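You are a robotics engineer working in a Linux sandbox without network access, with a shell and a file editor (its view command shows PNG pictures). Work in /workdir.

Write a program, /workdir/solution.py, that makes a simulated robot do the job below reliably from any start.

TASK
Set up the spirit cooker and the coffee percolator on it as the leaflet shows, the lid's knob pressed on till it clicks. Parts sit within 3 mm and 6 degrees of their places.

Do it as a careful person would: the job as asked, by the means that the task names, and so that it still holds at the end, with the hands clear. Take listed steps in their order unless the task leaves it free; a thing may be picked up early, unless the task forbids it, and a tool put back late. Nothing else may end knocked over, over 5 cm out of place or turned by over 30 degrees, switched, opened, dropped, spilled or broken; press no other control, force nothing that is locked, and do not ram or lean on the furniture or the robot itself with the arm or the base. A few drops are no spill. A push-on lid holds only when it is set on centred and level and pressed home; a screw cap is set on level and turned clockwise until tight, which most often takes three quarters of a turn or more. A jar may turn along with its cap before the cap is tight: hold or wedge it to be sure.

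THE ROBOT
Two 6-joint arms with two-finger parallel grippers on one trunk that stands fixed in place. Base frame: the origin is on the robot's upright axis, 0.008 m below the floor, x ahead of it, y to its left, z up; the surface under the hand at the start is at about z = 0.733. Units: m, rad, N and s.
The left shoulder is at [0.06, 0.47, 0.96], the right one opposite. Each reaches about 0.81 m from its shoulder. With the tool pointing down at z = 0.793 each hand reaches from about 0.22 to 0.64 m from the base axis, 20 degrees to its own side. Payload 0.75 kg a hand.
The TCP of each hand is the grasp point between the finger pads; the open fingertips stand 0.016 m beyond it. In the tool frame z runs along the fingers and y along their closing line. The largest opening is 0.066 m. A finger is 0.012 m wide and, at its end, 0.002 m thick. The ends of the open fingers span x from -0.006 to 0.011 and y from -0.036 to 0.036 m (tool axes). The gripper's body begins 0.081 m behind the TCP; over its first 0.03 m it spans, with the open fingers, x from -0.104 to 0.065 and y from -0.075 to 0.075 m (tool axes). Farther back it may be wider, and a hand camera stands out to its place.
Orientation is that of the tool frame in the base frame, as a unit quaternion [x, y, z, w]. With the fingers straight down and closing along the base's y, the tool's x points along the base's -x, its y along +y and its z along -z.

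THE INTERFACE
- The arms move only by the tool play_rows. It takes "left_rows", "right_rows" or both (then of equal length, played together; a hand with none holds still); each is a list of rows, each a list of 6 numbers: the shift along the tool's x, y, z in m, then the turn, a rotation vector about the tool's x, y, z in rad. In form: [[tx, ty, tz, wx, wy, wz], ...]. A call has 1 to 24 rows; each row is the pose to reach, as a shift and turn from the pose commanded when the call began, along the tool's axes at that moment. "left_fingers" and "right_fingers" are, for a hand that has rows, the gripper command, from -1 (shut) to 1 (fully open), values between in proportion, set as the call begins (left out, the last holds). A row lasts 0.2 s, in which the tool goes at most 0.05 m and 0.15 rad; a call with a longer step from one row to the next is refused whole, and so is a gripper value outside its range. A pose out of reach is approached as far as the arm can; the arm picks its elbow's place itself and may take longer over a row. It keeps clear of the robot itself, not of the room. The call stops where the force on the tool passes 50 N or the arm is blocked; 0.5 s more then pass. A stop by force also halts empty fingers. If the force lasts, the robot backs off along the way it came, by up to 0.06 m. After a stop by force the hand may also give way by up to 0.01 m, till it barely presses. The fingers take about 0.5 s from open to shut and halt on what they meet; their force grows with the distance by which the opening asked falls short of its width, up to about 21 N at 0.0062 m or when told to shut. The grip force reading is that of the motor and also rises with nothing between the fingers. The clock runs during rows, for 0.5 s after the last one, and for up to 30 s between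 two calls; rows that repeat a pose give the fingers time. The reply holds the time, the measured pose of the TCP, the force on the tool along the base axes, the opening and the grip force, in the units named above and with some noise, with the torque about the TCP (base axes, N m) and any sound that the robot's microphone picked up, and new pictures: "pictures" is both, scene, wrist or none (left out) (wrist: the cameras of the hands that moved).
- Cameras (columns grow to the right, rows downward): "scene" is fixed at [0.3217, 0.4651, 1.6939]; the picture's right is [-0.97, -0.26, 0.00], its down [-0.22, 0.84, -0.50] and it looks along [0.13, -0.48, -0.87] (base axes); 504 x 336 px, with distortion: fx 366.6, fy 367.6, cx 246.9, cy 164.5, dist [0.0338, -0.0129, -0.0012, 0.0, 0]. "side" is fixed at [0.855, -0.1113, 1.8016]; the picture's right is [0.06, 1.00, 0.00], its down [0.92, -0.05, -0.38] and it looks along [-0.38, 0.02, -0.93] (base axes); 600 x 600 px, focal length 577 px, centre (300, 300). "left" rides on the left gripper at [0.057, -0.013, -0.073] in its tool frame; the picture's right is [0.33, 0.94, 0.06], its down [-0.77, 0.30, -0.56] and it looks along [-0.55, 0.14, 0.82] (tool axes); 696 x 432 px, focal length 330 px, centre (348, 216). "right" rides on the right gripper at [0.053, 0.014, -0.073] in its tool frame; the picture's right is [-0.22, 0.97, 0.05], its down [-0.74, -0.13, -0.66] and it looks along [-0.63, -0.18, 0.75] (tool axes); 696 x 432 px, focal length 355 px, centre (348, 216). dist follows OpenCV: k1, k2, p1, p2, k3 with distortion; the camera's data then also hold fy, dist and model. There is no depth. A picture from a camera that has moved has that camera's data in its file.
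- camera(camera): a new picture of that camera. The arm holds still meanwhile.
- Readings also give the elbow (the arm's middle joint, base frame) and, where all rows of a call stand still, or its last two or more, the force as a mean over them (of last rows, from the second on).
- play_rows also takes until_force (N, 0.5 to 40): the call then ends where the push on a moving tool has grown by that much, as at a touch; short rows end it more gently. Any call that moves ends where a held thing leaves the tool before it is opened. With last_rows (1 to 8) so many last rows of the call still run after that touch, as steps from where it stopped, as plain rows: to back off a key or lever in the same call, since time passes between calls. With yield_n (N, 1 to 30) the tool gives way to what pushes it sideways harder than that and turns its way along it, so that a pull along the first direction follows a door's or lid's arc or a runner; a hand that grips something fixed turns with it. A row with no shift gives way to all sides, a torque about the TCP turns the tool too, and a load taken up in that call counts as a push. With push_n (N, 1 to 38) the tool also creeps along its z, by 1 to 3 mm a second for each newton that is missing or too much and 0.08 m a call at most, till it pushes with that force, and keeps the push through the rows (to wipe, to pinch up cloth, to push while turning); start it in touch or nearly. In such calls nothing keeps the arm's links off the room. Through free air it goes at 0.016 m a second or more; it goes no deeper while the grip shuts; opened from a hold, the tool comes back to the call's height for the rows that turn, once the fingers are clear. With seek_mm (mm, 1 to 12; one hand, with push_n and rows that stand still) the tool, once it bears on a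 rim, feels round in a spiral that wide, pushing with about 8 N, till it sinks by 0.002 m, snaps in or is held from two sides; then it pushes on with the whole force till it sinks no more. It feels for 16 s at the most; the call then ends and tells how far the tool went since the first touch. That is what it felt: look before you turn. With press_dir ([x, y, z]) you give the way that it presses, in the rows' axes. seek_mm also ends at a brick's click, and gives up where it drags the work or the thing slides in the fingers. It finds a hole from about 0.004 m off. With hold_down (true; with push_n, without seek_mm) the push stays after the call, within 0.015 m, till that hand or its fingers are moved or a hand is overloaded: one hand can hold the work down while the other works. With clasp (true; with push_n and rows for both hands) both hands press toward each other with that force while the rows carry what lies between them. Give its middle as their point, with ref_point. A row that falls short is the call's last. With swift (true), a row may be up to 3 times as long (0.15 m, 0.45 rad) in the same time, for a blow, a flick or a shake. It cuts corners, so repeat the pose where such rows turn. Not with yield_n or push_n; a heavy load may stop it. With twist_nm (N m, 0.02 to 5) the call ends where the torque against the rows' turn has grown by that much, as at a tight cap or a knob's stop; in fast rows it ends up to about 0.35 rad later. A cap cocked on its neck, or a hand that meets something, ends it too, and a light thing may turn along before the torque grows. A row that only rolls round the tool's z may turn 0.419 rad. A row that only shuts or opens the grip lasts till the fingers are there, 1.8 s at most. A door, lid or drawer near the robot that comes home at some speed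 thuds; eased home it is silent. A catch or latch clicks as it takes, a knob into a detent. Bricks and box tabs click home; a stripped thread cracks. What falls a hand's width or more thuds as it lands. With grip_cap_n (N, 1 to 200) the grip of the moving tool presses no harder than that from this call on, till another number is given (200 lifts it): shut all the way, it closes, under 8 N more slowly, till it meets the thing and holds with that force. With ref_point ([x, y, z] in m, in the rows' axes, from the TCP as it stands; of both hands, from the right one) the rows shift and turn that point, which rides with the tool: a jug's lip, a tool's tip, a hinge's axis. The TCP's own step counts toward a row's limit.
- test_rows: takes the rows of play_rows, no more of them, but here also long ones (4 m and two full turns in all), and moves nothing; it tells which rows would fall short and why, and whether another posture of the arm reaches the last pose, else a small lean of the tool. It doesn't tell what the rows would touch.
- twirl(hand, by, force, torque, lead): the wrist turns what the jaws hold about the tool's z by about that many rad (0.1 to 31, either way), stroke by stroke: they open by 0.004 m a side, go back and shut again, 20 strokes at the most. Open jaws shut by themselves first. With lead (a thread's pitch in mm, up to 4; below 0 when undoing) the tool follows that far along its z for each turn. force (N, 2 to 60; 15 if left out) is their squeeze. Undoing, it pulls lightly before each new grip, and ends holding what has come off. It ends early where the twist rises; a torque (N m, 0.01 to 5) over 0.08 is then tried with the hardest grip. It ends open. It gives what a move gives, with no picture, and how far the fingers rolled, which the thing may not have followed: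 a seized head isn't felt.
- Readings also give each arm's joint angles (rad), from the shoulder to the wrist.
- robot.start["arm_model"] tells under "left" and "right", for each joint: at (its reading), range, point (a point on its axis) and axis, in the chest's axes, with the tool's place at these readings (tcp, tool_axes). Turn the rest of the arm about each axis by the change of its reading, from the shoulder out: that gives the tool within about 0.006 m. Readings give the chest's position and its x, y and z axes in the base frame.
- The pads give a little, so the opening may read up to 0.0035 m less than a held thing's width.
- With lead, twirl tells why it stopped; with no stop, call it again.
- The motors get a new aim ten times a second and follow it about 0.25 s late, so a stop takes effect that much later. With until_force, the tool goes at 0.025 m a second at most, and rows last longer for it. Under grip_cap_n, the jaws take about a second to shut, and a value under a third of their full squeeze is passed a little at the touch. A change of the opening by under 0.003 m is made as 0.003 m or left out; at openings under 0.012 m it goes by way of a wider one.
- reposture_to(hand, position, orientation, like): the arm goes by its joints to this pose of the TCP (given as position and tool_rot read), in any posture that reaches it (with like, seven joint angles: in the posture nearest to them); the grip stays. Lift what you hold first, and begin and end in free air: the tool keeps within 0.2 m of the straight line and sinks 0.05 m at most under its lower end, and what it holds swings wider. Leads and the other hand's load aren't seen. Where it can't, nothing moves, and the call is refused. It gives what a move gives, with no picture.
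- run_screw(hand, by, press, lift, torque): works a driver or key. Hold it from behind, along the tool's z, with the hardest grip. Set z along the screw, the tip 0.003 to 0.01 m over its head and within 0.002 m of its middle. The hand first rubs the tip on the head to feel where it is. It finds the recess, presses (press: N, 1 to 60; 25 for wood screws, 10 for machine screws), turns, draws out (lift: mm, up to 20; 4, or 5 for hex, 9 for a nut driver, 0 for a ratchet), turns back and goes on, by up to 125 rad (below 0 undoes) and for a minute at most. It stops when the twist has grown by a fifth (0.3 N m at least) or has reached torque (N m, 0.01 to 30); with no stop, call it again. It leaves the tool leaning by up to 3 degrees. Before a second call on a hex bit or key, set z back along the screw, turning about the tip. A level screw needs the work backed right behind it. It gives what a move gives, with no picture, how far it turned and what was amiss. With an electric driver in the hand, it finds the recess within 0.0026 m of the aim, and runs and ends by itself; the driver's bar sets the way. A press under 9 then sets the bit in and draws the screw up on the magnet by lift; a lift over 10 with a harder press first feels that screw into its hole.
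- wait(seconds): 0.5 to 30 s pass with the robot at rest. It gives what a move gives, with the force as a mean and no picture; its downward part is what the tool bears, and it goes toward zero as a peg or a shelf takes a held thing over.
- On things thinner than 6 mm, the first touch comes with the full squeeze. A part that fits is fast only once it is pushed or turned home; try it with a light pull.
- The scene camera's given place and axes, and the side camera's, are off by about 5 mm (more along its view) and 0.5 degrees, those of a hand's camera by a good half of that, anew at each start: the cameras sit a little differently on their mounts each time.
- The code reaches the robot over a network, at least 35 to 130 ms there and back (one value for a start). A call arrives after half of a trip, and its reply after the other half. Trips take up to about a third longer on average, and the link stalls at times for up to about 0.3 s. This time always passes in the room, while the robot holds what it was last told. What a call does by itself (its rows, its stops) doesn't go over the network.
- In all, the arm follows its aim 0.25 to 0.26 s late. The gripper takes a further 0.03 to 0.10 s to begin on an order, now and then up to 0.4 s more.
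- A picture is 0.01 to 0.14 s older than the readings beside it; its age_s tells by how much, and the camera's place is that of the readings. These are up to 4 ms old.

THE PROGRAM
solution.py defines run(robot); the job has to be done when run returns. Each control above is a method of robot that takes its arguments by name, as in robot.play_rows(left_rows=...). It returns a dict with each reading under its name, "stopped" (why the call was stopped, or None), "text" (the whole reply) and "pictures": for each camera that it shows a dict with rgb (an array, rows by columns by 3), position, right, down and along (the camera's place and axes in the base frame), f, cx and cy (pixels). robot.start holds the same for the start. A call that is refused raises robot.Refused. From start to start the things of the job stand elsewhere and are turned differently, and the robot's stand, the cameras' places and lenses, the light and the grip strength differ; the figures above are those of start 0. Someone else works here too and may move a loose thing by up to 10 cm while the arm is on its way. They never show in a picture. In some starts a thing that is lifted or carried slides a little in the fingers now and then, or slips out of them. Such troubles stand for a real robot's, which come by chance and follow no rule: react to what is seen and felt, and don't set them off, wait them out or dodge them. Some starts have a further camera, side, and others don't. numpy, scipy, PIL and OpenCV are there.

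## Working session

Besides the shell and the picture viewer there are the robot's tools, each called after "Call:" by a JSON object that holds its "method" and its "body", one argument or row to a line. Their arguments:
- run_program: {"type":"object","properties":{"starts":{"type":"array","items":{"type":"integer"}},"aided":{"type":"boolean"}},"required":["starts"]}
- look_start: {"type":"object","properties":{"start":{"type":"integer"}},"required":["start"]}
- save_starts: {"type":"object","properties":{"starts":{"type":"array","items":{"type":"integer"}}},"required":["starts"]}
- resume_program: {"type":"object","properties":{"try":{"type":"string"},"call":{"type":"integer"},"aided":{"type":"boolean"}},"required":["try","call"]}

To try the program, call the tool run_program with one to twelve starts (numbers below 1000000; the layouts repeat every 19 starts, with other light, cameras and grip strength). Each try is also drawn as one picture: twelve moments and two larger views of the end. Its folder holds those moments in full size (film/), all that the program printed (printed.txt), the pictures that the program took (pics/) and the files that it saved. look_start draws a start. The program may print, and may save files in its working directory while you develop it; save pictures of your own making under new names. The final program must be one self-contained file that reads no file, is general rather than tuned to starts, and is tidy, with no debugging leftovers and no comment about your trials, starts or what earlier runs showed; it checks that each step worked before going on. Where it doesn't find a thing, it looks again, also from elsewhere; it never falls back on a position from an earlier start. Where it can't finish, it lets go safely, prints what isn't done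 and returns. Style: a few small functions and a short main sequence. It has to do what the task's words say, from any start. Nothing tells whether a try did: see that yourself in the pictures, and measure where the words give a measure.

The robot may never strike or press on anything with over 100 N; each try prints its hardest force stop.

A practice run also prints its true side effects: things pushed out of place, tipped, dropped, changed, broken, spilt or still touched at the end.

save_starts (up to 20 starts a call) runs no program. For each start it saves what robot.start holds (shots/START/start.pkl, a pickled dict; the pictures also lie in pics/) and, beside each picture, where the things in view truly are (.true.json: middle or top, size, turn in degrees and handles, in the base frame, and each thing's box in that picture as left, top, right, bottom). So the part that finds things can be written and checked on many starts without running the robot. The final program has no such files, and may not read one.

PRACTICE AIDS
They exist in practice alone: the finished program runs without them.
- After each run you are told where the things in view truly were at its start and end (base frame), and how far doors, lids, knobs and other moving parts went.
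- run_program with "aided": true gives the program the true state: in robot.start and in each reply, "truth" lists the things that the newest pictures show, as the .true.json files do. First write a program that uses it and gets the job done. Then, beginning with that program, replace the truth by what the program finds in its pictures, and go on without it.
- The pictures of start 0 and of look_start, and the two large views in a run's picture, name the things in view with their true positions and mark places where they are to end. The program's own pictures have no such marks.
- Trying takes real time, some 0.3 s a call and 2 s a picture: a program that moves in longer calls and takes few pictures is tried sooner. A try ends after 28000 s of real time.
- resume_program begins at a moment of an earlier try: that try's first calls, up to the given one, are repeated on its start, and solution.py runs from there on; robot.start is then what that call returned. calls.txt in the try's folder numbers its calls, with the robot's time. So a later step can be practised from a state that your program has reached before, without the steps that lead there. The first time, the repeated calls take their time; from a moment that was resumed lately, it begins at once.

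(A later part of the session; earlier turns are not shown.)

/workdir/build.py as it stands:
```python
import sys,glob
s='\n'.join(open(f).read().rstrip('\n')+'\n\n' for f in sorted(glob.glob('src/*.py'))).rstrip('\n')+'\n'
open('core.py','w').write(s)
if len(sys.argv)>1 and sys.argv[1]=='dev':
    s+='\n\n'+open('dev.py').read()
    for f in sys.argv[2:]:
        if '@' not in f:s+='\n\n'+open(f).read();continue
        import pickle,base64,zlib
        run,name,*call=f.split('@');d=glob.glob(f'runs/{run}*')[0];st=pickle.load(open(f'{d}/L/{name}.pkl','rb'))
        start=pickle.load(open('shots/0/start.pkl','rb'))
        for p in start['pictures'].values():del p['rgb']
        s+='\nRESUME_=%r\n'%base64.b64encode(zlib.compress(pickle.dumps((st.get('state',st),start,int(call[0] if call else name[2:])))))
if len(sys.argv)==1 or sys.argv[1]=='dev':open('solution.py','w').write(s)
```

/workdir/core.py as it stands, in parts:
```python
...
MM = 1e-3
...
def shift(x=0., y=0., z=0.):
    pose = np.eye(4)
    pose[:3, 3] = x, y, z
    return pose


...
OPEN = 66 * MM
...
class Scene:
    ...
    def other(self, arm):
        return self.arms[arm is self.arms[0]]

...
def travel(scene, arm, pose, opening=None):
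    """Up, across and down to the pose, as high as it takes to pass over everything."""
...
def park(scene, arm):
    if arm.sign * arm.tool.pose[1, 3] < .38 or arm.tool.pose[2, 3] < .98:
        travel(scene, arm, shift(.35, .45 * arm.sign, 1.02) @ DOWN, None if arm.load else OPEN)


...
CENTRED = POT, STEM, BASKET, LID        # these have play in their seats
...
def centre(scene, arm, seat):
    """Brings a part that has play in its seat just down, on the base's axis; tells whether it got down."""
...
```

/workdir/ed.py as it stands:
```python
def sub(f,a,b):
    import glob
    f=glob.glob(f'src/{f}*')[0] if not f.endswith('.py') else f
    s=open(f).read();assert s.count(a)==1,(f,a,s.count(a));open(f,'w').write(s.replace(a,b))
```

```bash
cd /workdir && python - <<'E'
from ed import sub
sub('90','''    for _ in range(3):
        park(scene, scene.other(arm))
        travel(scene, arm, shift(z=.03) @ knob.pose @ push, OPEN)''','''    for tolerance in 1.9, 2, 2.1, 2.3, 2.6, 3:
        park(scene, scene.other(arm))
        travel(scene, arm, shift(z=.03) @ knob.pose @ push, OPEN)''')
sub('90','< 2.3 * MM for kind in CENTRED','< tolerance * MM for kind in CENTRED')
sub('90','"""Presses the knob on with the shut fingertips."""','"""Presses the knob on with the shut fingertips, and again if that leaves the percolator off centre."""')
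E
python build.py dev; python -c "import solution"
```

```text
(no output)
```

Call:
{"method": "run_program", "body": {
  "starts": [63,64,65,66,67,68,69,70,71,72,73,76],
  "aided": true
}}

```text
start 63: the program ran to its end; ended at 890 s after 720 calls; force stops 0; side effects: none; picture: runs/028_start63/film.png
truly, at the start (base frame, m): spirit cooker base middle [0.494, 0.011, 0.742], turned 158.0 degrees; brass spirit burner middle [0.324, 0.116, 0.738], turned 142.0 degrees; pot rest middle [0.321, 0.29, 0.749], turned 13.0 degrees; pot rest middle [0.33, 0.219, 0.749], turned 17.0 degrees; pot rest middle [0.344, 0.174, 0.749], turned 4.0 degrees; orange wind shield middle [0.497, 0.299, 0.749], turned -160.0 degrees; blue percolator pot middle [0.588, -0.161, 0.764], turned 4.0 degrees; percolator stem middle [0.45, -0.226, 0.76], turned -63.0 degrees; percolator basket middle [0.55, -0.363, 0.736], turned 112.0 degrees; percolator lid middle [0.385, -0.439, 0.735], turned 75.0 degrees; amber lid knob middle [0.366, -0.042, 0.729], turned -65.0 degrees
truly, at the end (base frame, m): spirit cooker base middle [0.351, -0.014, 0.742], turned 178.0 degrees; brass spirit burner middle [0.351, -0.014, 0.751], turned -178.0 degrees; pot rest middle [0.389, 0.005, 0.779], turned 28.0 degrees; pot rest middle [0.316, 0.008, 0.779], turned 148.0 degrees; pot rest middle [0.349, -0.056, 0.779], turned -92.0 degrees; orange wind shield middle [0.351, -0.014, 0.777], turned -145.0 degrees; blue percolator pot middle [0.353, -0.009, 0.836], turned 63.0 degrees; percolator stem middle [0.351, -0.015, 0.836], turned -28.0 degrees; percolator basket middle [0.351, -0.014, 0.859], turned -123.0 degrees; percolator lid middle [0.351, -0.014,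 0.893], turned 124.0 degrees; amber lid knob middle [0.351, -0.014, 0.915], turned -46.0 degrees
the base is not where it was

start 64: the program ran to its end; ended at 770 s after 613 calls; force stops 0; side effects: none; picture: runs/028_start64/film.png
truly, at the start (base frame, m): spirit cooker base middle [0.51, 0.015, 0.746], turned 103.0 degrees; brass spirit burner middle [0.294, 0.07, 0.742], turned 7.0 degrees; pot rest middle [0.285, 0.269, 0.753], turned 6.0 degrees; pot rest middle [0.288, 0.241, 0.753], turned -4.0 degrees; pot rest middle [0.294, 0.175, 0.753], turned 6.0 degrees; orange wind shield middle [0.524, 0.2, 0.753], turned 85.0 degrees; blue percolator pot middle [0.566, -0.225, 0.769], turned 50.0 degrees; percolator stem middle [0.393, -0.211, 0.765], turned 39.0 degrees; percolator basket middle [0.363, -0.321, 0.74], turned 166.0 degrees; percolator lid middle [0.383, -0.477, 0.738], turned 141.0 degrees; amber lid knob middle [0.234, 0.215, 0.732], turned -124.0 degrees
truly, at the end (base frame, m): spirit cooker base middle [0.34, 0.007, 0.746], turned 117.0 degrees; brass spirit burner middle [0.339, 0.007, 0.755], turned 58.0 degrees; pot rest middle [0.3, -0.014, 0.785], turned -153.0 degrees; pot rest middle [0.377, -0.017, 0.785], turned -33.0 degrees; pot rest middle [0.342, 0.051, 0.785], turned 87.0 degrees; orange wind shield middle [0.339, 0.007, 0.783], turned 2.0 degrees; blue percolator pot middle [0.336, 0.011, 0.846], turned 117.0 degrees; percolator stem middle [0.338, 0.007, 0.846], turned 50.0 degrees; percolator basket middle [0.339, 0.007, 0.87], turned -179.0 degrees; percolator lid middle [0.339, 0.006, 0.906], turned 135.0 degrees; amber lid knob middle [0.339, 0.006, 0.929], turned -73.0 degrees

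start 65: the program ran to its end; ended at 759 s after 634 calls; force stops 0; side effects: none; picture: runs/028_start65/film.png
truly, at the start (base frame, m): spirit cooker base middle [0.541, -0.061, 0.759], turned 81.0 degrees; brass spirit burner middle [0.362, -0.065, 0.755], turned 41.0 degrees; pot rest middle [0.386, 0.214, 0.766], turned -5.0 degrees; pot rest middle [0.394, 0.172, 0.766], turned 14.0 degrees; pot rest middle [0.395, 0.122, 0.766], turned 8.0 degrees; orange wind shield middle [0.608, -0.309, 0.766], turned -46.0 degrees; blue percolator pot middle [0.392, -0.33, 0.781], turned -70.0 degrees; percolator stem middle [0.589, 0.143, 0.777], turned 32.0 degrees; percolator basket middle [0.401, -0.523, 0.753], turned -136.0 degrees; percolator lid middle [0.628, -0.492, 0.752], turned 52.0 degrees; amber lid knob middle [0.387, -0.164, 0.745], turned 69.0 degrees
truly, at the end (base frame, m): spirit cooker base middle [0.383, -0.025, 0.759], turned 88.0 degrees; brass spirit burner middle [0.383, -0.025, 0.768], turned 43.0 degrees; pot rest middle [0.406, 0.011, 0.796], turned 58.0 degrees; pot rest middle [0.341, -0.023, 0.796], turned 178.0 degrees; pot rest middle [0.402, -0.062, 0.796], turned -62.0 degrees; orange wind shield middle [0.382, -0.025, 0.794], turned -41.0 degrees; blue percolator pot middle [0.387, -0.028, 0.854], turned -32.0 degrees; percolator stem middle [0.384, -0.025, 0.854], turned 18.0 degrees; percolator basket middle [0.384, -0.025, 0.876], turned -72.0 degrees; percolator lid middle [0.383, -0.025, 0.911], turned 111.0 degrees; amber lid knob middle [0.383, -0.025, 0.933], turned -75.0 degrees

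start 66: the program ran to its end; ended at 868 s after 666 calls; force stops 0; side effects: none; picture: runs/028_start66/film.png
truly, at the start (base frame, m): spirit cooker base middle [0.532, -0.119, 0.745], turned -94.0 degrees; brass spirit burner middle [0.388, -0.05, 0.741], turned 29.0 degrees; pot rest middle [0.424, 0.163, 0.753], turned 5.0 degrees; pot rest middle [0.413, 0.124, 0.753], turned 0.0 degrees; pot rest middle [0.423, 0.067, 0.753], turned -7.0 degrees; orange wind shield middle [0.597, 0.129, 0.753], turned 64.0 degrees; blue percolator pot middle [0.577, -0.374, 0.769], turned 108.0 degrees; percolator stem middle [0.434, -0.358, 0.764], turned 17.0 degrees; percolator basket middle [0.382, -0.461, 0.739], turned -58.0 degrees; percolator lid middle [0.534, -0.642, 0.737], turned 152.0 degrees; amber lid knob middle [0.377, -0.142, 0.731], turned -137.0 degrees
truly, at the end (base frame, m): spirit cooker base middle [0.402, -0.064, 0.745], turned -150.0 degrees; brass spirit burner middle [0.403, -0.064, 0.755], turned 25.0 degrees; pot rest middle [0.425, -0.025, 0.785], turned 60.0 degrees; pot rest middle [0.358, -0.064, 0.785], turned -180.0 degrees; pot rest middle [0.426, -0.103, 0.785], turned -60.0 degrees; orange wind shield middle [0.402, -0.064, 0.783], turned 54.0 degrees; blue percolator pot middle [0.403, -0.058, 0.847], turned 90.0 degrees; percolator stem middle [0.404, -0.063, 0.846], turned 40.0 degrees; percolator basket middle [0.404, -0.063, 0.871], turned -8.0 degrees; percolator lid middle [0.402, -0.064, 0.907], turned -133.0 degrees; amber lid knob middle [0.402, -0.064, 0.931], turned -32.0 degrees

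start 67: the program ran to its end; ended at 904 s after 750 calls; force stops 0; side effects: none; picture: runs/028_start67/film.png
truly, at the start (base frame, m): spirit cooker base middle [0.565, -0.012, 0.745], turned -120.0 degrees; brass spirit burner middle [0.562, -0.41, 0.741], turned 70.0 degrees; pot rest middle [0.36, 0.326, 0.753], turned -12.0 degrees; pot rest middle [0.368, 0.243, 0.753], turned 4.0 degrees; pot rest middle [0.352, 0.199, 0.753], turned -13.0 degrees; orange wind shield middle [0.521, -0.27, 0.753], turned -123.0 degrees; blue percolator pot middle [0.645, 0.318, 0.769], turned 31.0 degrees; percolator stem middle [0.359, -0.225, 0.764], turned 81.0 degrees; percolator basket middle [0.372, -0.028, 0.739], turned 157.0 degrees; percolator lid middle [0.401, -0.411, 0.738], turned 162.0 degrees; amber lid knob middle [0.347, -0.107, 0.731], turned -65.0 degrees
truly, at the end (base frame, m): spirit cooker base middle [0.377, 0.029, 0.745], turned -87.0 degrees; brass spirit burner middle [0.377, 0.028, 0.755], turned 47.0 degrees; pot rest middle [0.421, 0.031, 0.784], turned 3.0 degrees; pot rest middle [0.352, 0.066, 0.784], turned 123.0 degrees; pot rest middle [0.357, -0.011, 0.784], turned -116.0 degrees; orange wind shield middle [0.377, 0.029, 0.782], turned -47.0 degrees; blue percolator pot middle [0.381, 0.031, 0.845], turned 34.0 degrees; percolator stem middle [0.376, 0.029, 0.845], turned 141.0 degrees; percolator basket middle [0.376, 0.03, 0.869], turned 163.0 degrees; percolator lid middle [0.376, 0.027, 0.904], turned 64.0 degrees; amber lid knob middle [0.376, 0.027, 0.928], turned -100.0 degrees
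the left arm was stopped: stopped in row 4 (left hand): the held thing left the tool; the commanded pose is now the measured one

start 68: the program ran to its end; ended at 741 s after 635 calls; force stops 0; side effects: none; picture: runs/028_start68/film.png
truly, at the start (base frame, m): spirit cooker base middle [0.411, -0.102, 0.76], turned -84.0 degrees; brass spirit burner middle [0.376, 0.077, 0.756], turned -42.0 degrees; pot rest middle [0.322, 0.286, 0.767], turned 19.0 degrees; pot rest middle [0.332, 0.239, 0.767], turned -12.0 degrees; pot rest middle [0.345, 0.162, 0.767], turned 13.0 degrees; orange wind shield middle [0.544, 0.16, 0.767], turned -176.0 degrees; blue percolator pot middle [0.582, -0.229, 0.783], turned 82.0 degrees; percolator stem middle [0.39, -0.419, 0.779], turned -175.0 degrees; percolator basket middle [0.503, -0.369, 0.754], turned -96.0 degrees; percolator lid middle [0.622, -0.379, 0.752], turned -10.0 degrees; amber lid knob middle [0.411, 0.222, 0.746], turned -17.0 degrees
truly, at the end (base frame, m): spirit cooker base middle [0.374, -0.041, 0.76], turned -29.0 degrees; brass spirit burner middle [0.374, -0.041, 0.769], turned -21.0 degrees; pot rest middle [0.33, -0.041, 0.799], turned -179.0 degrees; pot rest middle [0.395, -0.002, 0.799], turned 61.0 degrees; pot rest middle [0.397, -0.079, 0.799], turned -59.0 degrees; orange wind shield middle [0.374, -0.041, 0.797], turned -142.0 degrees; blue percolator pot middle [0.374, -0.034, 0.86], turned 91.0 degrees; percolator stem middle [0.373, -0.041, 0.859], turned -125.0 degrees; percolator basket middle [0.374, -0.041, 0.884], turned -24.0 degrees; percolator lid middle [0.374, -0.039, 0.92], turned 47.0 degrees; amber lid knob middle [0.374, -0.039,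 0.943], turned 107.0 degrees

start 69: the program ran to its end; ended at 866 s after 728 calls; force stops 0; side effects: none; picture: runs/028_start69/film.png
truly, at the start (base frame, m): spirit cooker base middle [0.562, 0.02, 0.756], turned 1.0 degrees; brass spirit burner middle [0.425, 0.038, 0.752], turned 62.0 degrees; pot rest middle [0.405, 0.363, 0.763], turned 6.0 degrees; pot rest middle [0.386, 0.325, 0.763], turned -15.0 degrees; pot rest middle [0.386, 0.243, 0.763], turned 1.0 degrees; orange wind shield middle [0.667, 0.246, 0.763], turned -147.0 degrees; blue percolator pot middle [0.521, -0.18, 0.779], turned 4.0 degrees; percolator stem middle [0.386, -0.162, 0.775], turned -164.0 degrees; percolator basket middle [0.315, -0.345, 0.75], turned 17.0 degrees; percolator lid middle [0.448, -0.33, 0.748], turned -84.0 degrees; amber lid knob middle [0.425, -0.054, 0.742], turned 16.0 degrees
truly, at the end (base frame, m): spirit cooker base middle [0.366, -0.014, 0.756], turned -26.0 degrees; brass spirit burner middle [0.366, -0.014, 0.765], turned 46.0 degrees; pot rest middle [0.322, -0.018, 0.795], turned -177.0 degrees; pot rest middle [0.386, 0.026, 0.795], turned 63.0 degrees; pot rest middle [0.391, -0.051, 0.795], turned -57.0 degrees; orange wind shield middle [0.365, -0.014, 0.793], turned 157.0 degrees; blue percolator pot middle [0.371, -0.017, 0.855], turned -26.0 degrees; percolator stem middle [0.366, -0.013, 0.855], turned -148.0 degrees; percolator basket middle [0.365, -0.012, 0.879], turned -39.0 degrees; percolator lid middle [0.366, -0.014, 0.915], turned -60.0 degrees; amber lid knob middle [0.366, -0.014, 0.938], turned -77.0 degrees
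the pot does not sit right

start 70: the program ran to its end; ended at 781 s after 658 calls; force stops 0; side effects: none; picture: runs/028_start70/film.png
truly, at the start (base frame, m): spirit cooker base middle [0.617, -0.076, 0.748], turned -165.0 degrees; brass spirit burner middle [0.432, 0.071, 0.744], turned 127.0 degrees; pot rest middle [0.382, 0.336, 0.755], turned -10.0 degrees; pot rest middle [0.392, 0.295, 0.755], turned 0.0 degrees; pot rest middle [0.377, 0.249, 0.755], turned -6.0 degrees; orange wind shield middle [0.614, -0.288, 0.755], turned -149.0 degrees; blue percolator pot middle [0.561, 0.195, 0.77], turned 21.0 degrees; percolator stem middle [0.468, -0.111, 0.766], turned 97.0 degrees; percolator basket middle [0.399, -0.347, 0.742], turned 16.0 degrees; percolator lid middle [0.649, -0.457, 0.741], turned 88.0 degrees; amber lid knob middle [0.504, 0.05, 0.735], turned -84.0 degrees
truly, at the end (base frame, m): spirit cooker base middle [0.408, -0.045, 0.748], turned -148.0 degrees; brass spirit burner middle [0.408, -0.046, 0.757], turned 138.0 degrees; pot rest middle [0.366, -0.046, 0.785], turned -178.0 degrees; pot rest middle [0.428, -0.008, 0.785], turned 62.0 degrees; pot rest middle [0.431, -0.081, 0.785], turned -58.0 degrees; orange wind shield middle [0.407, -0.045, 0.784], turned -141.0 degrees; blue percolator pot middle [0.412, -0.047, 0.844], turned -28.0 degrees; percolator stem middle [0.408, -0.045, 0.843], turned 99.0 degrees; percolator basket middle [0.408, -0.045, 0.866], turned -30.0 degrees; percolator lid middle [0.408, -0.045, 0.901], turned 131.0 degrees; amber lid knob middle [0.408, -0.045, 0.923], turned -30.0 degrees

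start 71: the program ran to its end; ended at 806 s after 646 calls; force stops 0; side effects: none; picture: runs/028_start71/film.png
truly, at the start (base frame, m): spirit cooker base middle [0.546, -0.023, 0.75], turned 142.0 degrees; brass spirit burner middle [0.392, 0.148, 0.746], turned -174.0 degrees; pot rest middle [0.409, 0.354, 0.758], turned 6.0 degrees; pot rest middle [0.415, 0.305, 0.758], turned 2.0 degrees; pot rest middle [0.41, 0.264, 0.758], turned 7.0 degrees; orange wind shield middle [0.572, -0.229, 0.758], turned -115.0 degrees; blue percolator pot middle [0.366, -0.039, 0.773], turned -129.0 degrees; percolator stem middle [0.568, 0.225, 0.769], turned -36.0 degrees; percolator basket middle [0.581, -0.381, 0.744], turned -11.0 degrees; percolator lid middle [0.39, -0.185, 0.742], turned -104.0 degrees; amber lid knob middle [0.345, 0.088, 0.736], turned 7.0 degrees
truly, at the end (base frame, m): spirit cooker base middle [0.366, -0.033, 0.75], turned 92.0 degrees; brass spirit burner middle [0.366, -0.034, 0.76], turned 165.0 degrees; pot rest middle [0.386, 0.006, 0.789], turned 62.0 degrees; pot rest middle [0.321, -0.035, 0.789], turned -177.0 degrees; pot rest middle [0.389, -0.07, 0.789], turned -58.0 degrees; orange wind shield middle [0.365, -0.033, 0.787], turned -111.0 degrees; blue percolator pot middle [0.361, -0.036, 0.85], turned -147.0 degrees; percolator stem middle [0.366, -0.033, 0.85], turned 33.0 degrees; percolator basket middle [0.365, -0.033, 0.874], turned 21.0 degrees; percolator lid middle [0.366, -0.032, 0.91], turned -103.0 degrees; amber lid knob middle [0.366, -0.032, 0.933], turned 25.0 degrees

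start 72: the program ran to its end; ended at 1077 s after 923 calls; force stops 0; side effects: none; picture: runs/028_start72/film.png
truly, at the start (base frame, m): spirit cooker base middle [0.547, -0.02, 0.754], turned -101.0 degrees; brass spirit burner middle [0.347, -0.535, 0.75], turned 107.0 degrees; pot rest middle [0.314, 0.231, 0.761], turned 0.0 degrees; pot rest middle [0.317, 0.203, 0.761], turned -7.0 degrees; pot rest middle [0.327, 0.127, 0.761], turned 16.0 degrees; orange wind shield middle [0.488, 0.183, 0.761], turned 73.0 degrees; blue percolator pot middle [0.566, -0.273, 0.777], turned -55.0 degrees; percolator stem middle [0.358, -0.276, 0.772], turned -143.0 degrees; percolator basket middle [0.399, -0.064, 0.748], turned -93.0 degrees; percolator lid middle [0.459, -0.539, 0.746], turned -157.0 degrees; amber lid knob middle [0.398, 0.017, 0.74], turned 96.0 degrees
truly, at the end (base frame, m): spirit cooker base middle [0.349, -0.037, 0.754], turned -153.0 degrees; brass spirit burner middle [0.349, -0.038, 0.763], turned 175.0 degrees; pot rest middle [0.305, -0.035, 0.792], turned 177.0 degrees; pot rest middle [0.373, 0.0, 0.792], turned 56.0 degrees; pot rest middle [0.368, -0.076, 0.792], turned -63.0 degrees; orange wind shield middle [0.348, -0.037, 0.79], turned 121.0 degrees; blue percolator pot middle [0.353, -0.041, 0.852], turned -34.0 degrees; percolator stem middle [0.348, -0.038, 0.852], turned -116.0 degrees; percolator basket middle [0.348, -0.037, 0.875], turned -152.0 degrees; percolator lid middle [0.348, -0.037, 0.911], turned -76.0 degrees; amber lid knob middle [0.348, -0.037, 0.933], turned 78.0 degrees
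the pot does not sit right
the basket is not where it was

start 73: the program ran to its end; ended at 888 s after 733 calls; force stops 0; side effects: none; picture: runs/028_start73/film.png
truly, at the start (base frame, m): spirit cooker base middle [0.526, -0.016, 0.758], turned -82.0 degrees; brass spirit burner middle [0.418, 0.029, 0.754], turned -112.0 degrees; pot rest middle [0.34, 0.308, 0.765], turned 0.0 degrees; pot rest middle [0.365, 0.231, 0.765], turned 4.0 degrees; pot rest middle [0.35, 0.184, 0.765], turned 11.0 degrees; orange wind shield middle [0.61, -0.24, 0.765], turned -128.0 degrees; blue percolator pot middle [0.579, 0.244, 0.781], turned -7.0 degrees; percolator stem middle [0.356, -0.117, 0.776], turned -84.0 degrees; percolator basket middle [0.409, -0.212, 0.752], turned 98.0 degrees; percolator lid middle [0.444, -0.399, 0.75], turned 176.0 degrees; amber lid knob middle [0.473, -0.137, 0.744], turned 92.0 degrees
truly, at the end (base frame, m): spirit cooker base middle [0.354, 0.045, 0.758], turned -92.0 degrees; brass spirit burner middle [0.355, 0.045, 0.767], turned -152.0 degrees; pot rest middle [0.332, 0.008, 0.796], turned -122.0 degrees; pot rest middle [0.398, 0.043, 0.796], turned -2.0 degrees; pot rest middle [0.334, 0.083, 0.796], turned 119.0 degrees; orange wind shield middle [0.354, 0.045, 0.794], turned -84.0 degrees; blue percolator pot middle [0.354, 0.039, 0.856], turned -91.0 degrees; percolator stem middle [0.355, 0.044, 0.856], turned -179.0 degrees; percolator basket middle [0.355, 0.044, 0.879], turned 126.0 degrees; percolator lid middle [0.354, 0.044, 0.915], turned 12.0 degrees; amber lid knob middle [0.354, 0.044, 0.937], turned -36.0 degrees

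start 76: the program ran to its end; ended at 982 s after 848 calls; force stops 0; side effects: none; picture: runs/028_start76/film.png
truly, at the start (base frame, m): spirit cooker base middle [0.6, -0.064, 0.759], turned -32.0 degrees; brass spirit burner middle [0.416, 0.038, 0.755], turned -22.0 degrees; pot rest middle [0.423, 0.244, 0.766], turned 9.0 degrees; pot rest middle [0.414, 0.199, 0.766], turned -1.0 degrees; pot rest middle [0.417, 0.148, 0.766], turned -7.0 degrees; orange wind shield middle [0.621, 0.243, 0.766], turned -41.0 degrees; blue percolator pot middle [0.458, -0.283, 0.782], turned 153.0 degrees; percolator stem middle [0.728, -0.421, 0.778], turned 7.0 degrees; percolator basket middle [0.388, -0.44, 0.753], turned 11.0 degrees; percolator lid middle [0.517, -0.441, 0.751], turned -142.0 degrees; amber lid knob middle [0.418, -0.087, 0.745], turned -93.0 degrees
truly, at the end (base frame, m): spirit cooker base middle [0.422, 0.019, 0.759], turned -33.0 degrees; brass spirit burner middle [0.422, 0.019, 0.768], turned 43.0 degrees; pot rest middle [0.446, 0.057, 0.798], turned 57.0 degrees; pot rest middle [0.378, 0.022, 0.798], turned 177.0 degrees; pot rest middle [0.443, -0.02, 0.798], turned -63.0 degrees; orange wind shield middle [0.422, 0.02, 0.796], turned -98.0 degrees; blue percolator pot middle [0.423, 0.025, 0.859], turned 87.0 degrees; percolator stem middle [0.421, 0.02, 0.859], turned 67.0 degrees; percolator basket middle [0.421, 0.02, 0.883], turned -66.0 degrees; percolator lid middle [0.422, 0.02, 0.919], turned 126.0 degrees; amber lid knob middle [0.422, 0.02, 0.942], turned -161.0 degrees
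the burner does not go into its seat
the right arm was stopped: stopped in row 6 (right hand): the held thing left the tool; the commanded pose is now the measured one
```

```bash
cd /workdir && cp -r src old/src028 && ls runs | tail -30 && cat tr.sh lg.sh build.py
```

```text
025_start48
025_start49
025_start50
025_start51
025_start52
025_start53
027_start54
027_start55
027_start56
027_start57
027_start58
027_start59
027_start60
027_start61
027_start62
027_start74
027_start75
027_start78
028_start63
028_start64
028_start65
028_start66
028_start67
028_start68
028_start69
028_start70
028_start71
028_start72
028_start73
028_start76
#!/bin/bash
# tr.sh 'glob': context of each trouble
for d in runs/$1; do grep -n -E "^TROUBLE in (assemble|move_base|press_knob|set_aside|survey)|^(assemble|set_aside|move_base|press_knob|inspect)" $d/out.txt | awk -v d=$d 'BEGIN{printf "%s:",d} {sub(/^[0-9]+:/,""); gsub(/assemble /,""); gsub(/ call /,"@"); gsub(/pot rest/,"rest"); gsub(/wind /,""); printf " %s;",substr($0,1,50)} END{print ""}'; done
#!/bin/bash
# lg.sh RUN [from-call to-call]: compact log
f=$(ls -d runs/$1*|head -1)/out.txt
if [ -z "$2" ]; then grep -E "^(TROUBLE|assemble|move_base|press_knob|choose_transfer|END| => (left|right|seat))" $f | cut -c1-150
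else awk -v a=$2 -v b=$3 '/^   \. /{n=$2} n>=a&&n<=b' $f | grep -vE "^(align|lower) " | cut -c1-${4:-130}; fi
import sys,glob
s='\n'.join(open(f).read().rstrip('\n')+'\n\n' for f in sorted(glob.glob('src/*.py'))).rstrip('\n')+'\n'
open('core.py','w').write(s)
if len(sys.argv)>1 and sys.argv[1]=='dev':
    s+='\n\n'+open('dev.py').read()
    for f in sys.argv[2:]:
        if '@' not in f:s+='\n\n'+open(f).read();continue
        import pickle,base64,zlib
        run,name,*call=f.split('@');d=glob.glob(f'runs/{run}*')[0];st=pickle.load(open(f'{d}/L/{name}.pkl','rb'))
        start=pickle.load(open('shots/0/start.pkl','rb'))
        for p in start['pictures'].values():del p['rgb']
        s+='\nRESUME_=%r\n'%base64.b64encode(zlib.compress(pickle.dumps((st.get('state',st),start,int(call[0] if call else name[2:])))))
if len(sys.argv)==1 or sys.argv[1]=='dev':open('solution.py','w').write(s)
```

```bash
cd /workdir && ./tr.sh '028*' | cut -c1-900
```

```text
runs/028_start63: move_base base@20; set_aside knob@20; TROUBLE in move_base the base is not where it was; move_base base@83; burner@113; rest@156; rest@213; rest@261; shield@316; pot@363; inspect pot@418; inspect pot@454; stem@463; basket@528; lid@575; inspect lid@629; knob@637; press_knob knob@675; inspect pot@711;
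runs/028_start64: move_base base@19; set_aside burner@19; burner@69; rest@115; rest@167; rest@214; shield@265; pot@307; stem@352; basket@414; lid@482; knob@534; press_knob knob@574; inspect pot@606;
runs/028_start65: move_base base@21; set_aside burner@21; burner@78; rest@124; rest@167; rest@211; shield@259; pot@315; stem@356; basket@418; lid@481; knob@526; press_knob knob@567; inspect pot@598; inspect pot@625;
runs/028_start66: move_base base@34; set_aside burner@34; set_aside knob@64; burner@127; rest@180; rest@239; rest@294; shield@344; pot@391; stem@435; basket@494; lid@544; knob@581; press_knob knob@622; inspect pot@656;
runs/028_start67: move_base base@36; set_aside basket@36; burner@102; rest@143; rest@196; rest@240; TROUBLE in the left arm was stopped: stopped in ro; rest@272; shield@331; pot@380; stem@431; basket@501; lid@570; knob@646; press_knob knob@702; inspect pot@742;
runs/028_start68: move_base base@16; burner@45; rest@99; rest@149; rest@195; shield@276; pot@321; stem@364; basket@436; lid@495; knob@544; press_knob knob@588; inspect pot@627;
runs/028_start69: move_base base@18; set_aside burner@18; set_aside knob@60; burner@122; rest@168; rest@224; rest@270; shield@324; pot@376; inspect pot@420; TROUBLE in the pot does not sit right; pot@438; stem@494; basket@557; lid@605; knob@648; press_knob knob@695; inspect pot@720;
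runs/028_start70: move_base base@17; set_aside stem@17; burner@84; rest@126; rest@177; rest@234; shield@290; pot@336; stem@394; basket@459; lid@517; knob@567; press_knob knob@613; inspect pot@650;
runs/028_start71: move_base base@18; set_aside pot@18; burner@84; rest@126; rest@180; rest@231; shield@277; pot@328; stem@392; basket@448; lid@504; inspect lid@558; knob@566; press_knob knob@607; inspect pot@636;
runs/028_start72: move_base base@16; set_aside basket@16; set_aside knob@46; burner@116; rest@169; rest@219; rest@338; shield@426; pot@474; inspect pot@531; TROUBLE in the pot does not sit right; pot@550; stem@605; basket@664; TROUBLE in the basket is not where it was; basket@686; lid@730; knob@776; press_knob knob@815; inspect pot@843; inspect pot@882; inspect pot@915;
runs/028_start73: move_base base@16; set_aside burner@16; burner@85; rest@128; rest@172; rest@268; shield@310; pot@366; inspect pot@417; stem@472; basket@531; lid@594; knob@634; press_knob knob@694; inspect pot@725;
runs/028_start76: move_base base@21; set_aside burner@21; TROUBLE in set_aside the burner does not go into i; TROUBLE in move_base the burner does not go into i; set_aside burner@77; move_base base@109; set_aside knob@109; burner@182; rest@233; rest@279; rest@352; shield@405; pot@461; TROUBLE in the right arm was stopped: stopped in r; pot@488; stem@538; basket@601; lid@660; knob@713; press_knob knob@761; inspect pot@802; inspect pot@840;
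```

```bash
cd /workdir && ./lg.sh 028_start76 20 80 170
```

```text
   . 20 98.8 l 18 [376.9, 74.0, 890.1] [0.5, -0.6, 1.9] w 66.0 S-0.9
  look 7 left call 21 0.1s scale 1.0248 table 0.7309 missing []
      base0 ok 0.83/175 step[1.1, 0.6, -1.9] 0.2deg d[2.0, -4.0, -2.0] tilt 0/0
      shield5 ok 0.77/948 step[-0.4, 1.1, 0.6] 0.2deg d[2.0, -3.0, -1.0] tilt 0/0
      burner1 ok 0.79/939 step[-1.5, -0.6, 1.0] 0.2deg d[1.0, -4.0, -3.0] tilt 0/0
      rest3 ok 0.82/264 step[-0.1, 0.5, 0.3] 0.0deg d[1.0, -4.0, -1.0] tilt 0/0
      rest4 ok 0.79/112 step[-0.2, 0.1, 0.0] 0.7deg d[1.0, -3.0, -1.0] tilt 0/0
move_base base call 21
set_aside burner call 21
choose_transfer burner call 21
 => left lean 0.10 0.3s
pick left burner call 21
   . 22 113.0 l 14 [410.9, 40.2, 842.3] [-5.8, 7.3, -0.4] w 66.0 S1.3
  look 8 left call 23 0.3s scale 1.0244 table 0.7317 missing []
      base0 ok 0.79/744 step[0.1, 0.2, 0.0] 0.0deg d[2.0, -4.0, -2.0] tilt 0/0
      pot6 ok 0.82/692 MOVED step[0.2, 1.3, -1.4] 1.5deg d[2.0, -7.0, -1.0] tilt 0/0
      stem7 ok 0.93/153 step[-0.8, -0.5, 0.0] 0.1deg d[3.0, -5.0, -1.0] tilt 0/0
      basket8 ok 0.65/89 step[-0.7, 0.6, 0.6] 0.1deg d[2.0, -5.0, -1.0] tilt 0/0
      burner1 ok 0.75/1540 step[0.3, 1.3, 0.8] 0.1deg d[1.0, -4.0, -2.0] tilt 0/0
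      knob10 ok 0.68/186 step[0.1, 0.1, -0.1] 0.0deg d[1.0, -4.0, -2.0] tilt 0/0
   . 24 114.6 l 3 [416.6, 35.0, 809.4] [1.2, -2.5, 2.4] w 66.0 S-1.6
   . 25 115.4 l 1 [415.8, 35.4, 802.0] [0.1, 0.5, 2.0] w 66.0 S-0.9
 => align [-0.2, -0.1, -2.0] rot [1.0, 5.0, 1.0]
  look 9 left call 26 0.4s scale 1.0238 table 0.7323 missing []
      base0 ok 0.80/665 step[-0.0, -0.4, 0.5] 0.1deg d[2.0, -4.0, -1.0] tilt 0/0
      pot6 ok 0.88/343 step[-0.2, 0.4, -0.2] 0.1deg d[2.0, -8.0, -0.0] tilt 0/0
      stem7 ok 0.91/115 step[0.0, 0.1, -0.5] 0.1deg d[2.0, -5.0, -1.0] tilt 0/0
      basket8 ok 0.78/113 step[-0.2, 0.2, 0.3] 0.0deg d[2.0, -5.0, -0.0] tilt 0/0
      burner1 ok 0.75/1925 step[-0.2, 0.6, 0.6] 0.1deg d[1.0, -4.0, -1.0] tilt 0/0
      knob10 ok 0.72/215 step[-0.1, -0.1, -0.1] 0.0deg d[1.0, -4.0, -1.0] tilt 0/0
 => align [0.0, -0.4, -2.9] rot [2.0, 4.0, 2.0]
   . 27 116.5 l 1 [414.9, 36.2, 794.3] [0.9, -1.3, 1.9] w 66.0 S-1.2
   . 28 117.4 l 1 [415.8, 36.4, 787.4] [1.1, -1.4, 1.6] w 66.0 S-1.1
   . 29 118.2 l 1 [416.2, 38.5, 780.4] [1.7, -0.7, 2.3] w 66.0 S-1.4
 => lower [0.2, 2.8, -2.4] rot [3.0, 11.0, 1.0]
   . 30 118.9 l 1 [416.4, 38.1, 780.3] [-0.4, 0.6, 1.3] w 66.0 S-0.5
   . 31 119.7 l 1 [415.9, 37.1, 778.9] [3.7, -4.4, 0.7] w 66.0 S-1.3
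   . 32 120.4 l 1 [415.5, 37.3, 778.6] [0.0, 1.7, -0.2] w 66.0 S0.2
   . 33 121.2 l 1 [414.4, 37.1, 778.3] [-0.8, 0.4, -0.4] w 66.0 S0.3
   . 34 122.0 l 1 [414.6, 37.0, 778.6] [1.7, -2.0, -1.3] w 66.0 S0.4
   . 35 122.7 l 1 [414.6, 37.0, 778.6] [-0.5, 0.7, -0.8] w 66.0 S0.5
   . 36 123.6 l 1 [416.7, 35.2, 782.6] [-0.4, 0.8, 0.1] w 66.0 S0.2
 => align [0.7, -0.6, -0.2] rot [2.0, 2.0, -3.0]
   . 37 125.1 l 4 [417.4, 34.2, 782.6] [5.3, -6.8, 1.3] w 49.6 S-2.0
lift left call 37
   . 38 126.5 l 4 [414.1, 37.8, 800.0] [-0.4, 0.3, -3.5] w 49.6 S1.9
choose_transfer burner call 38
 => left lean 0.10 0.0s
place left burner call 38
   . 39 127.7 l 3 [413.4, 38.2, 879.7] [-0.3, 0.7, -3.8] w 49.6 S2.1
   . 40 130.6 l 12 [511.9, 150.3, 885.2] [9.3, -6.6, -1.6] w 49.2 S0.1
   . 41 131.8 l 3 [513.3, 153.3, 829.9] [1.6, -0.3, 1.5] w 49.2 S-0.9
  look 10 left call 42 0.1s scale 1.0236 table 0.7325 missing []
      shield5 ok 0.65/866 step[0.3, -0.2, -0.9] 0.1deg d[2.0, -3.0, 0.0] tilt 0/0
      burner1 ok 0.74/1915 step[0.0, -0.5, 1.2] 0.2deg d[1.0, -5.0, 1.0] tilt 1/1
      rest2 ok 0.92/277 step[-1.3, -0.2, 0.5] 0.7deg d[0.0, -3.0, 0.0] tilt 0/0
   . 43 133.1 l 2 [511.8, 156.3, 787.0] [0.7, -1.1, 0.6] w 48.8 S-0.4
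   . 44 133.8 l 1 [511.4, 156.2, 786.5] [-4.3, 3.1, 5.7] w 48.8 S-2.5
 => align [0.9, 1.6, 1.5] rot [5.0, -9.0, -5.0]
   . 45 134.6 l 1 [511.8, 154.7, 786.6] [-7.6, 5.0, 5.2] w 48.8 S-1.4
   . 46 135.4 l 1 [512.9, 154.2, 786.6] [-7.9, 4.7, 7.7] w 48.8 S-2.7
   . 47 136.2 l 1 [513.2, 153.9, 786.6] [-3.8, 2.5, 9.9] w 48.8 S-4.6
   . 48 136.9 l 1 [513.2, 154.0, 786.6] [-3.3, 2.8, 5.3] w 48.8 S-2.4
 => lower [2.5, -0.8, 5.8] rot [9.0, -4.0, 1.0]
climb left call 48
   . 49 137.7 l 1 [511.2, 154.8, 788.0] [-0.5, -0.3, -2.0] w 48.8 S1.3
   . 50 138.5 l 1 [511.4, 154.3, 789.5] [0.5, -0.7, -2.3] w 48.8 S1.2
   . 51 139.3 l 1 [511.9, 153.9, 789.6] [5.3, -4.2, -3.3] w 48.8 S0.7
   . 52 140.0 l 1 [513.8, 154.3, 795.0] [6.2, -4.4, -4.0] w 48.8 S1.0
  look 11 left call 53 0.1s scale 1.0235 table 0.7323 missing []
      shield5 ok 0.78/928 step[0.3, 0.1, 0.2] 0.0deg d[2.0, -3.0, 0.0] tilt 0/0
      burner1 ok 0.71/1880 MOVED step[-0.1, 0.7, -1.7] 0.8deg d[-1.0, -4.0, 4.0] tilt 0/0
      rest2 ok 0.95/125 step[-0.2, 0.1, 0.2] 0.1deg d[-0.0, -3.0, -0.0] tilt 0/0
   . 54 141.2 l 1 [512.6, 155.2, 789.8] [0.5, -0.3, -0.7] w 48.8 S0.2
 => align [0.9, 0.2, 2.8] rot [4.0, 3.0, -4.0]
   . 55 142.0 l 1 [512.3, 155.7, 789.5] [-1.2, 1.8, 0.8] w 48.8 S0.1
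   . 56 142.7 l 1 [512.7, 153.5, 789.8] [-1.2, 0.8, 1.5] w 48.8 S-0.4
   . 57 143.5 l 1 [513.4, 153.2, 788.6] [1.7, -1.0, 1.0] w 48.8 S-0.7
   . 58 144.2 l 1 [512.6, 154.1, 786.9] [2.1, -1.4, 3.4] w 48.8 S-2.1
   . 59 145.0 l 1 [512.2, 154.3, 786.8] [-6.7, 3.9, 6.0] w 48.8 S-2.0
   . 60 145.7 l 1 [512.3, 154.3, 786.7] [-0.6, 1.0, 8.0] w 48.8 S-3.9
   . 61 146.6 l 1 [513.4, 153.2, 786.7] [-1.7, 1.5, 11.7] w 48.8 S-5.7
   . 62 147.3 l 1 [513.4, 153.1, 786.7] [-0.3, -0.1, 4.5] w 48.8 S-2.5
 => lower [2.3, -1.7, 4.0] rot [4.0, -9.0, 0.0]
climb left call 62
   . 63 148.1 l 1 [511.6, 154.4, 786.6] [-0.2, 0.3, 0.9] w 48.8 S-0.7
   . 64 148.8 l 1 [511.3, 154.7, 786.7] [5.1, -3.5, -0.6] w 48.8 S-0.8
   . 65 149.6 l 1 [511.3, 154.7, 786.8] [5.3, -4.6, -3.6] w 48.8 S0.8
   . 66 150.3 l 1 [511.1, 155.0, 788.3] [-0.9, 1.1, -3.7] w 48.8 S2.2
   . 67 151.1 l 1 [512.9, 154.7, 794.2] [3.2, -0.8, -3.7] w 48.8 S1.6
  look 12 left call 68 0.1s scale 1.0236 table 0.7322 missing []
      shield5 ok 0.78/920 step[-0.1, -0.1, 0.0] 0.1deg d[2.0, -3.0, 0.0] tilt 0/0
      burner1 ok 0.75/1865 step[0.1, -0.2, -0.7] 0.2deg d[0.0, -5.0, 3.0] tilt 0/0
TROUBLE in place the burner does not go into its seat
TROUBLE in set_aside the burner does not go into its seat
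TROUBLE in move_base the burner does not go into its seat
climb left call 68
   . 69 152.2 l 1 [512.8, 153.0, 799.8] [0.7, 0.3, -4.5] w 48.8 S2.3
   . 70 153.0 l 1 [513.0, 152.8, 806.4] [0.9, -0.4, -3.6] w 48.8 S1.7
   . 71 153.8 l 1 [513.0, 152.7, 813.2] [2.6, -2.6, -3.9] w 48.8 S1.5
   . 72 154.5 l 1 [513.7, 152.9, 822.2] [4.2, -4.1, -2.7] w 48.8 S0.8
   . 73 155.2 l 1 [513.9, 152.4, 830.0] [3.8, -3.2, -3.5] w 48.8 S1.2
   . 74 156.0 l 1 [512.4, 154.0, 837.1] [-1.2, -0.5, -5.0] w 48.8 S2.7
   . 75 156.8 l 1 [513.1, 155.1, 846.3] [-1.1, 0.2, -4.6] w 48.8 S2.5
   . 76 157.5 l 1 [514.7, 154.3, 856.2] [-0.6, 0.3, -3.9] w 48.8 S2.1
climb right call 76
   . 77 158.2 r 1 [347.1, -441.8, 1027.0] [5.6, 0.7, 1.4] w 66.0 S0.1
survey  call 77
set_aside burner call 77
choose_transfer burner call 77
 => left lean 0.11 0.0s
place left burner call 77
   . 78 162.4 l 18 [511.2, 149.0, 853.2] [-8.9, 5.3, -0.9] w 48.8 S1.5
   . 79 163.6 l 3 [510.4, 149.7, 822.2] [2.6, -0.6, 2.3] w 48.8 S-1.5
  look 13 left call 80 0.2s scale 1.0234 table 0.7323 missing []
      pot6 ok 0.92/175 step[0.2, -0.1, -0.1] 0.1deg d[2.0, -7.0, -0.0] tilt 0/0
      basket8 ok 0.84/92 step[0.0, 0.1, -0.6] 0.1deg d[2.0, -5.0, -1.0] tilt 0/0
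      burner1 ok 0.75/1865 step[0.0, -0.1, -0.4] 0.1deg d[2.0, -2.0, 3.0] tilt 0/1
      rest3 ok 0.87/241 step[-0.2, -0.1, -0.0] 0.7deg d[1.0, -3.0, 0.0] tilt 0/0
      knob10 ok 0.73/130 step[0.1, -0.0, -0.3] 0.0deg d[1.0, -4.0, -1.0] tilt 0/0
```

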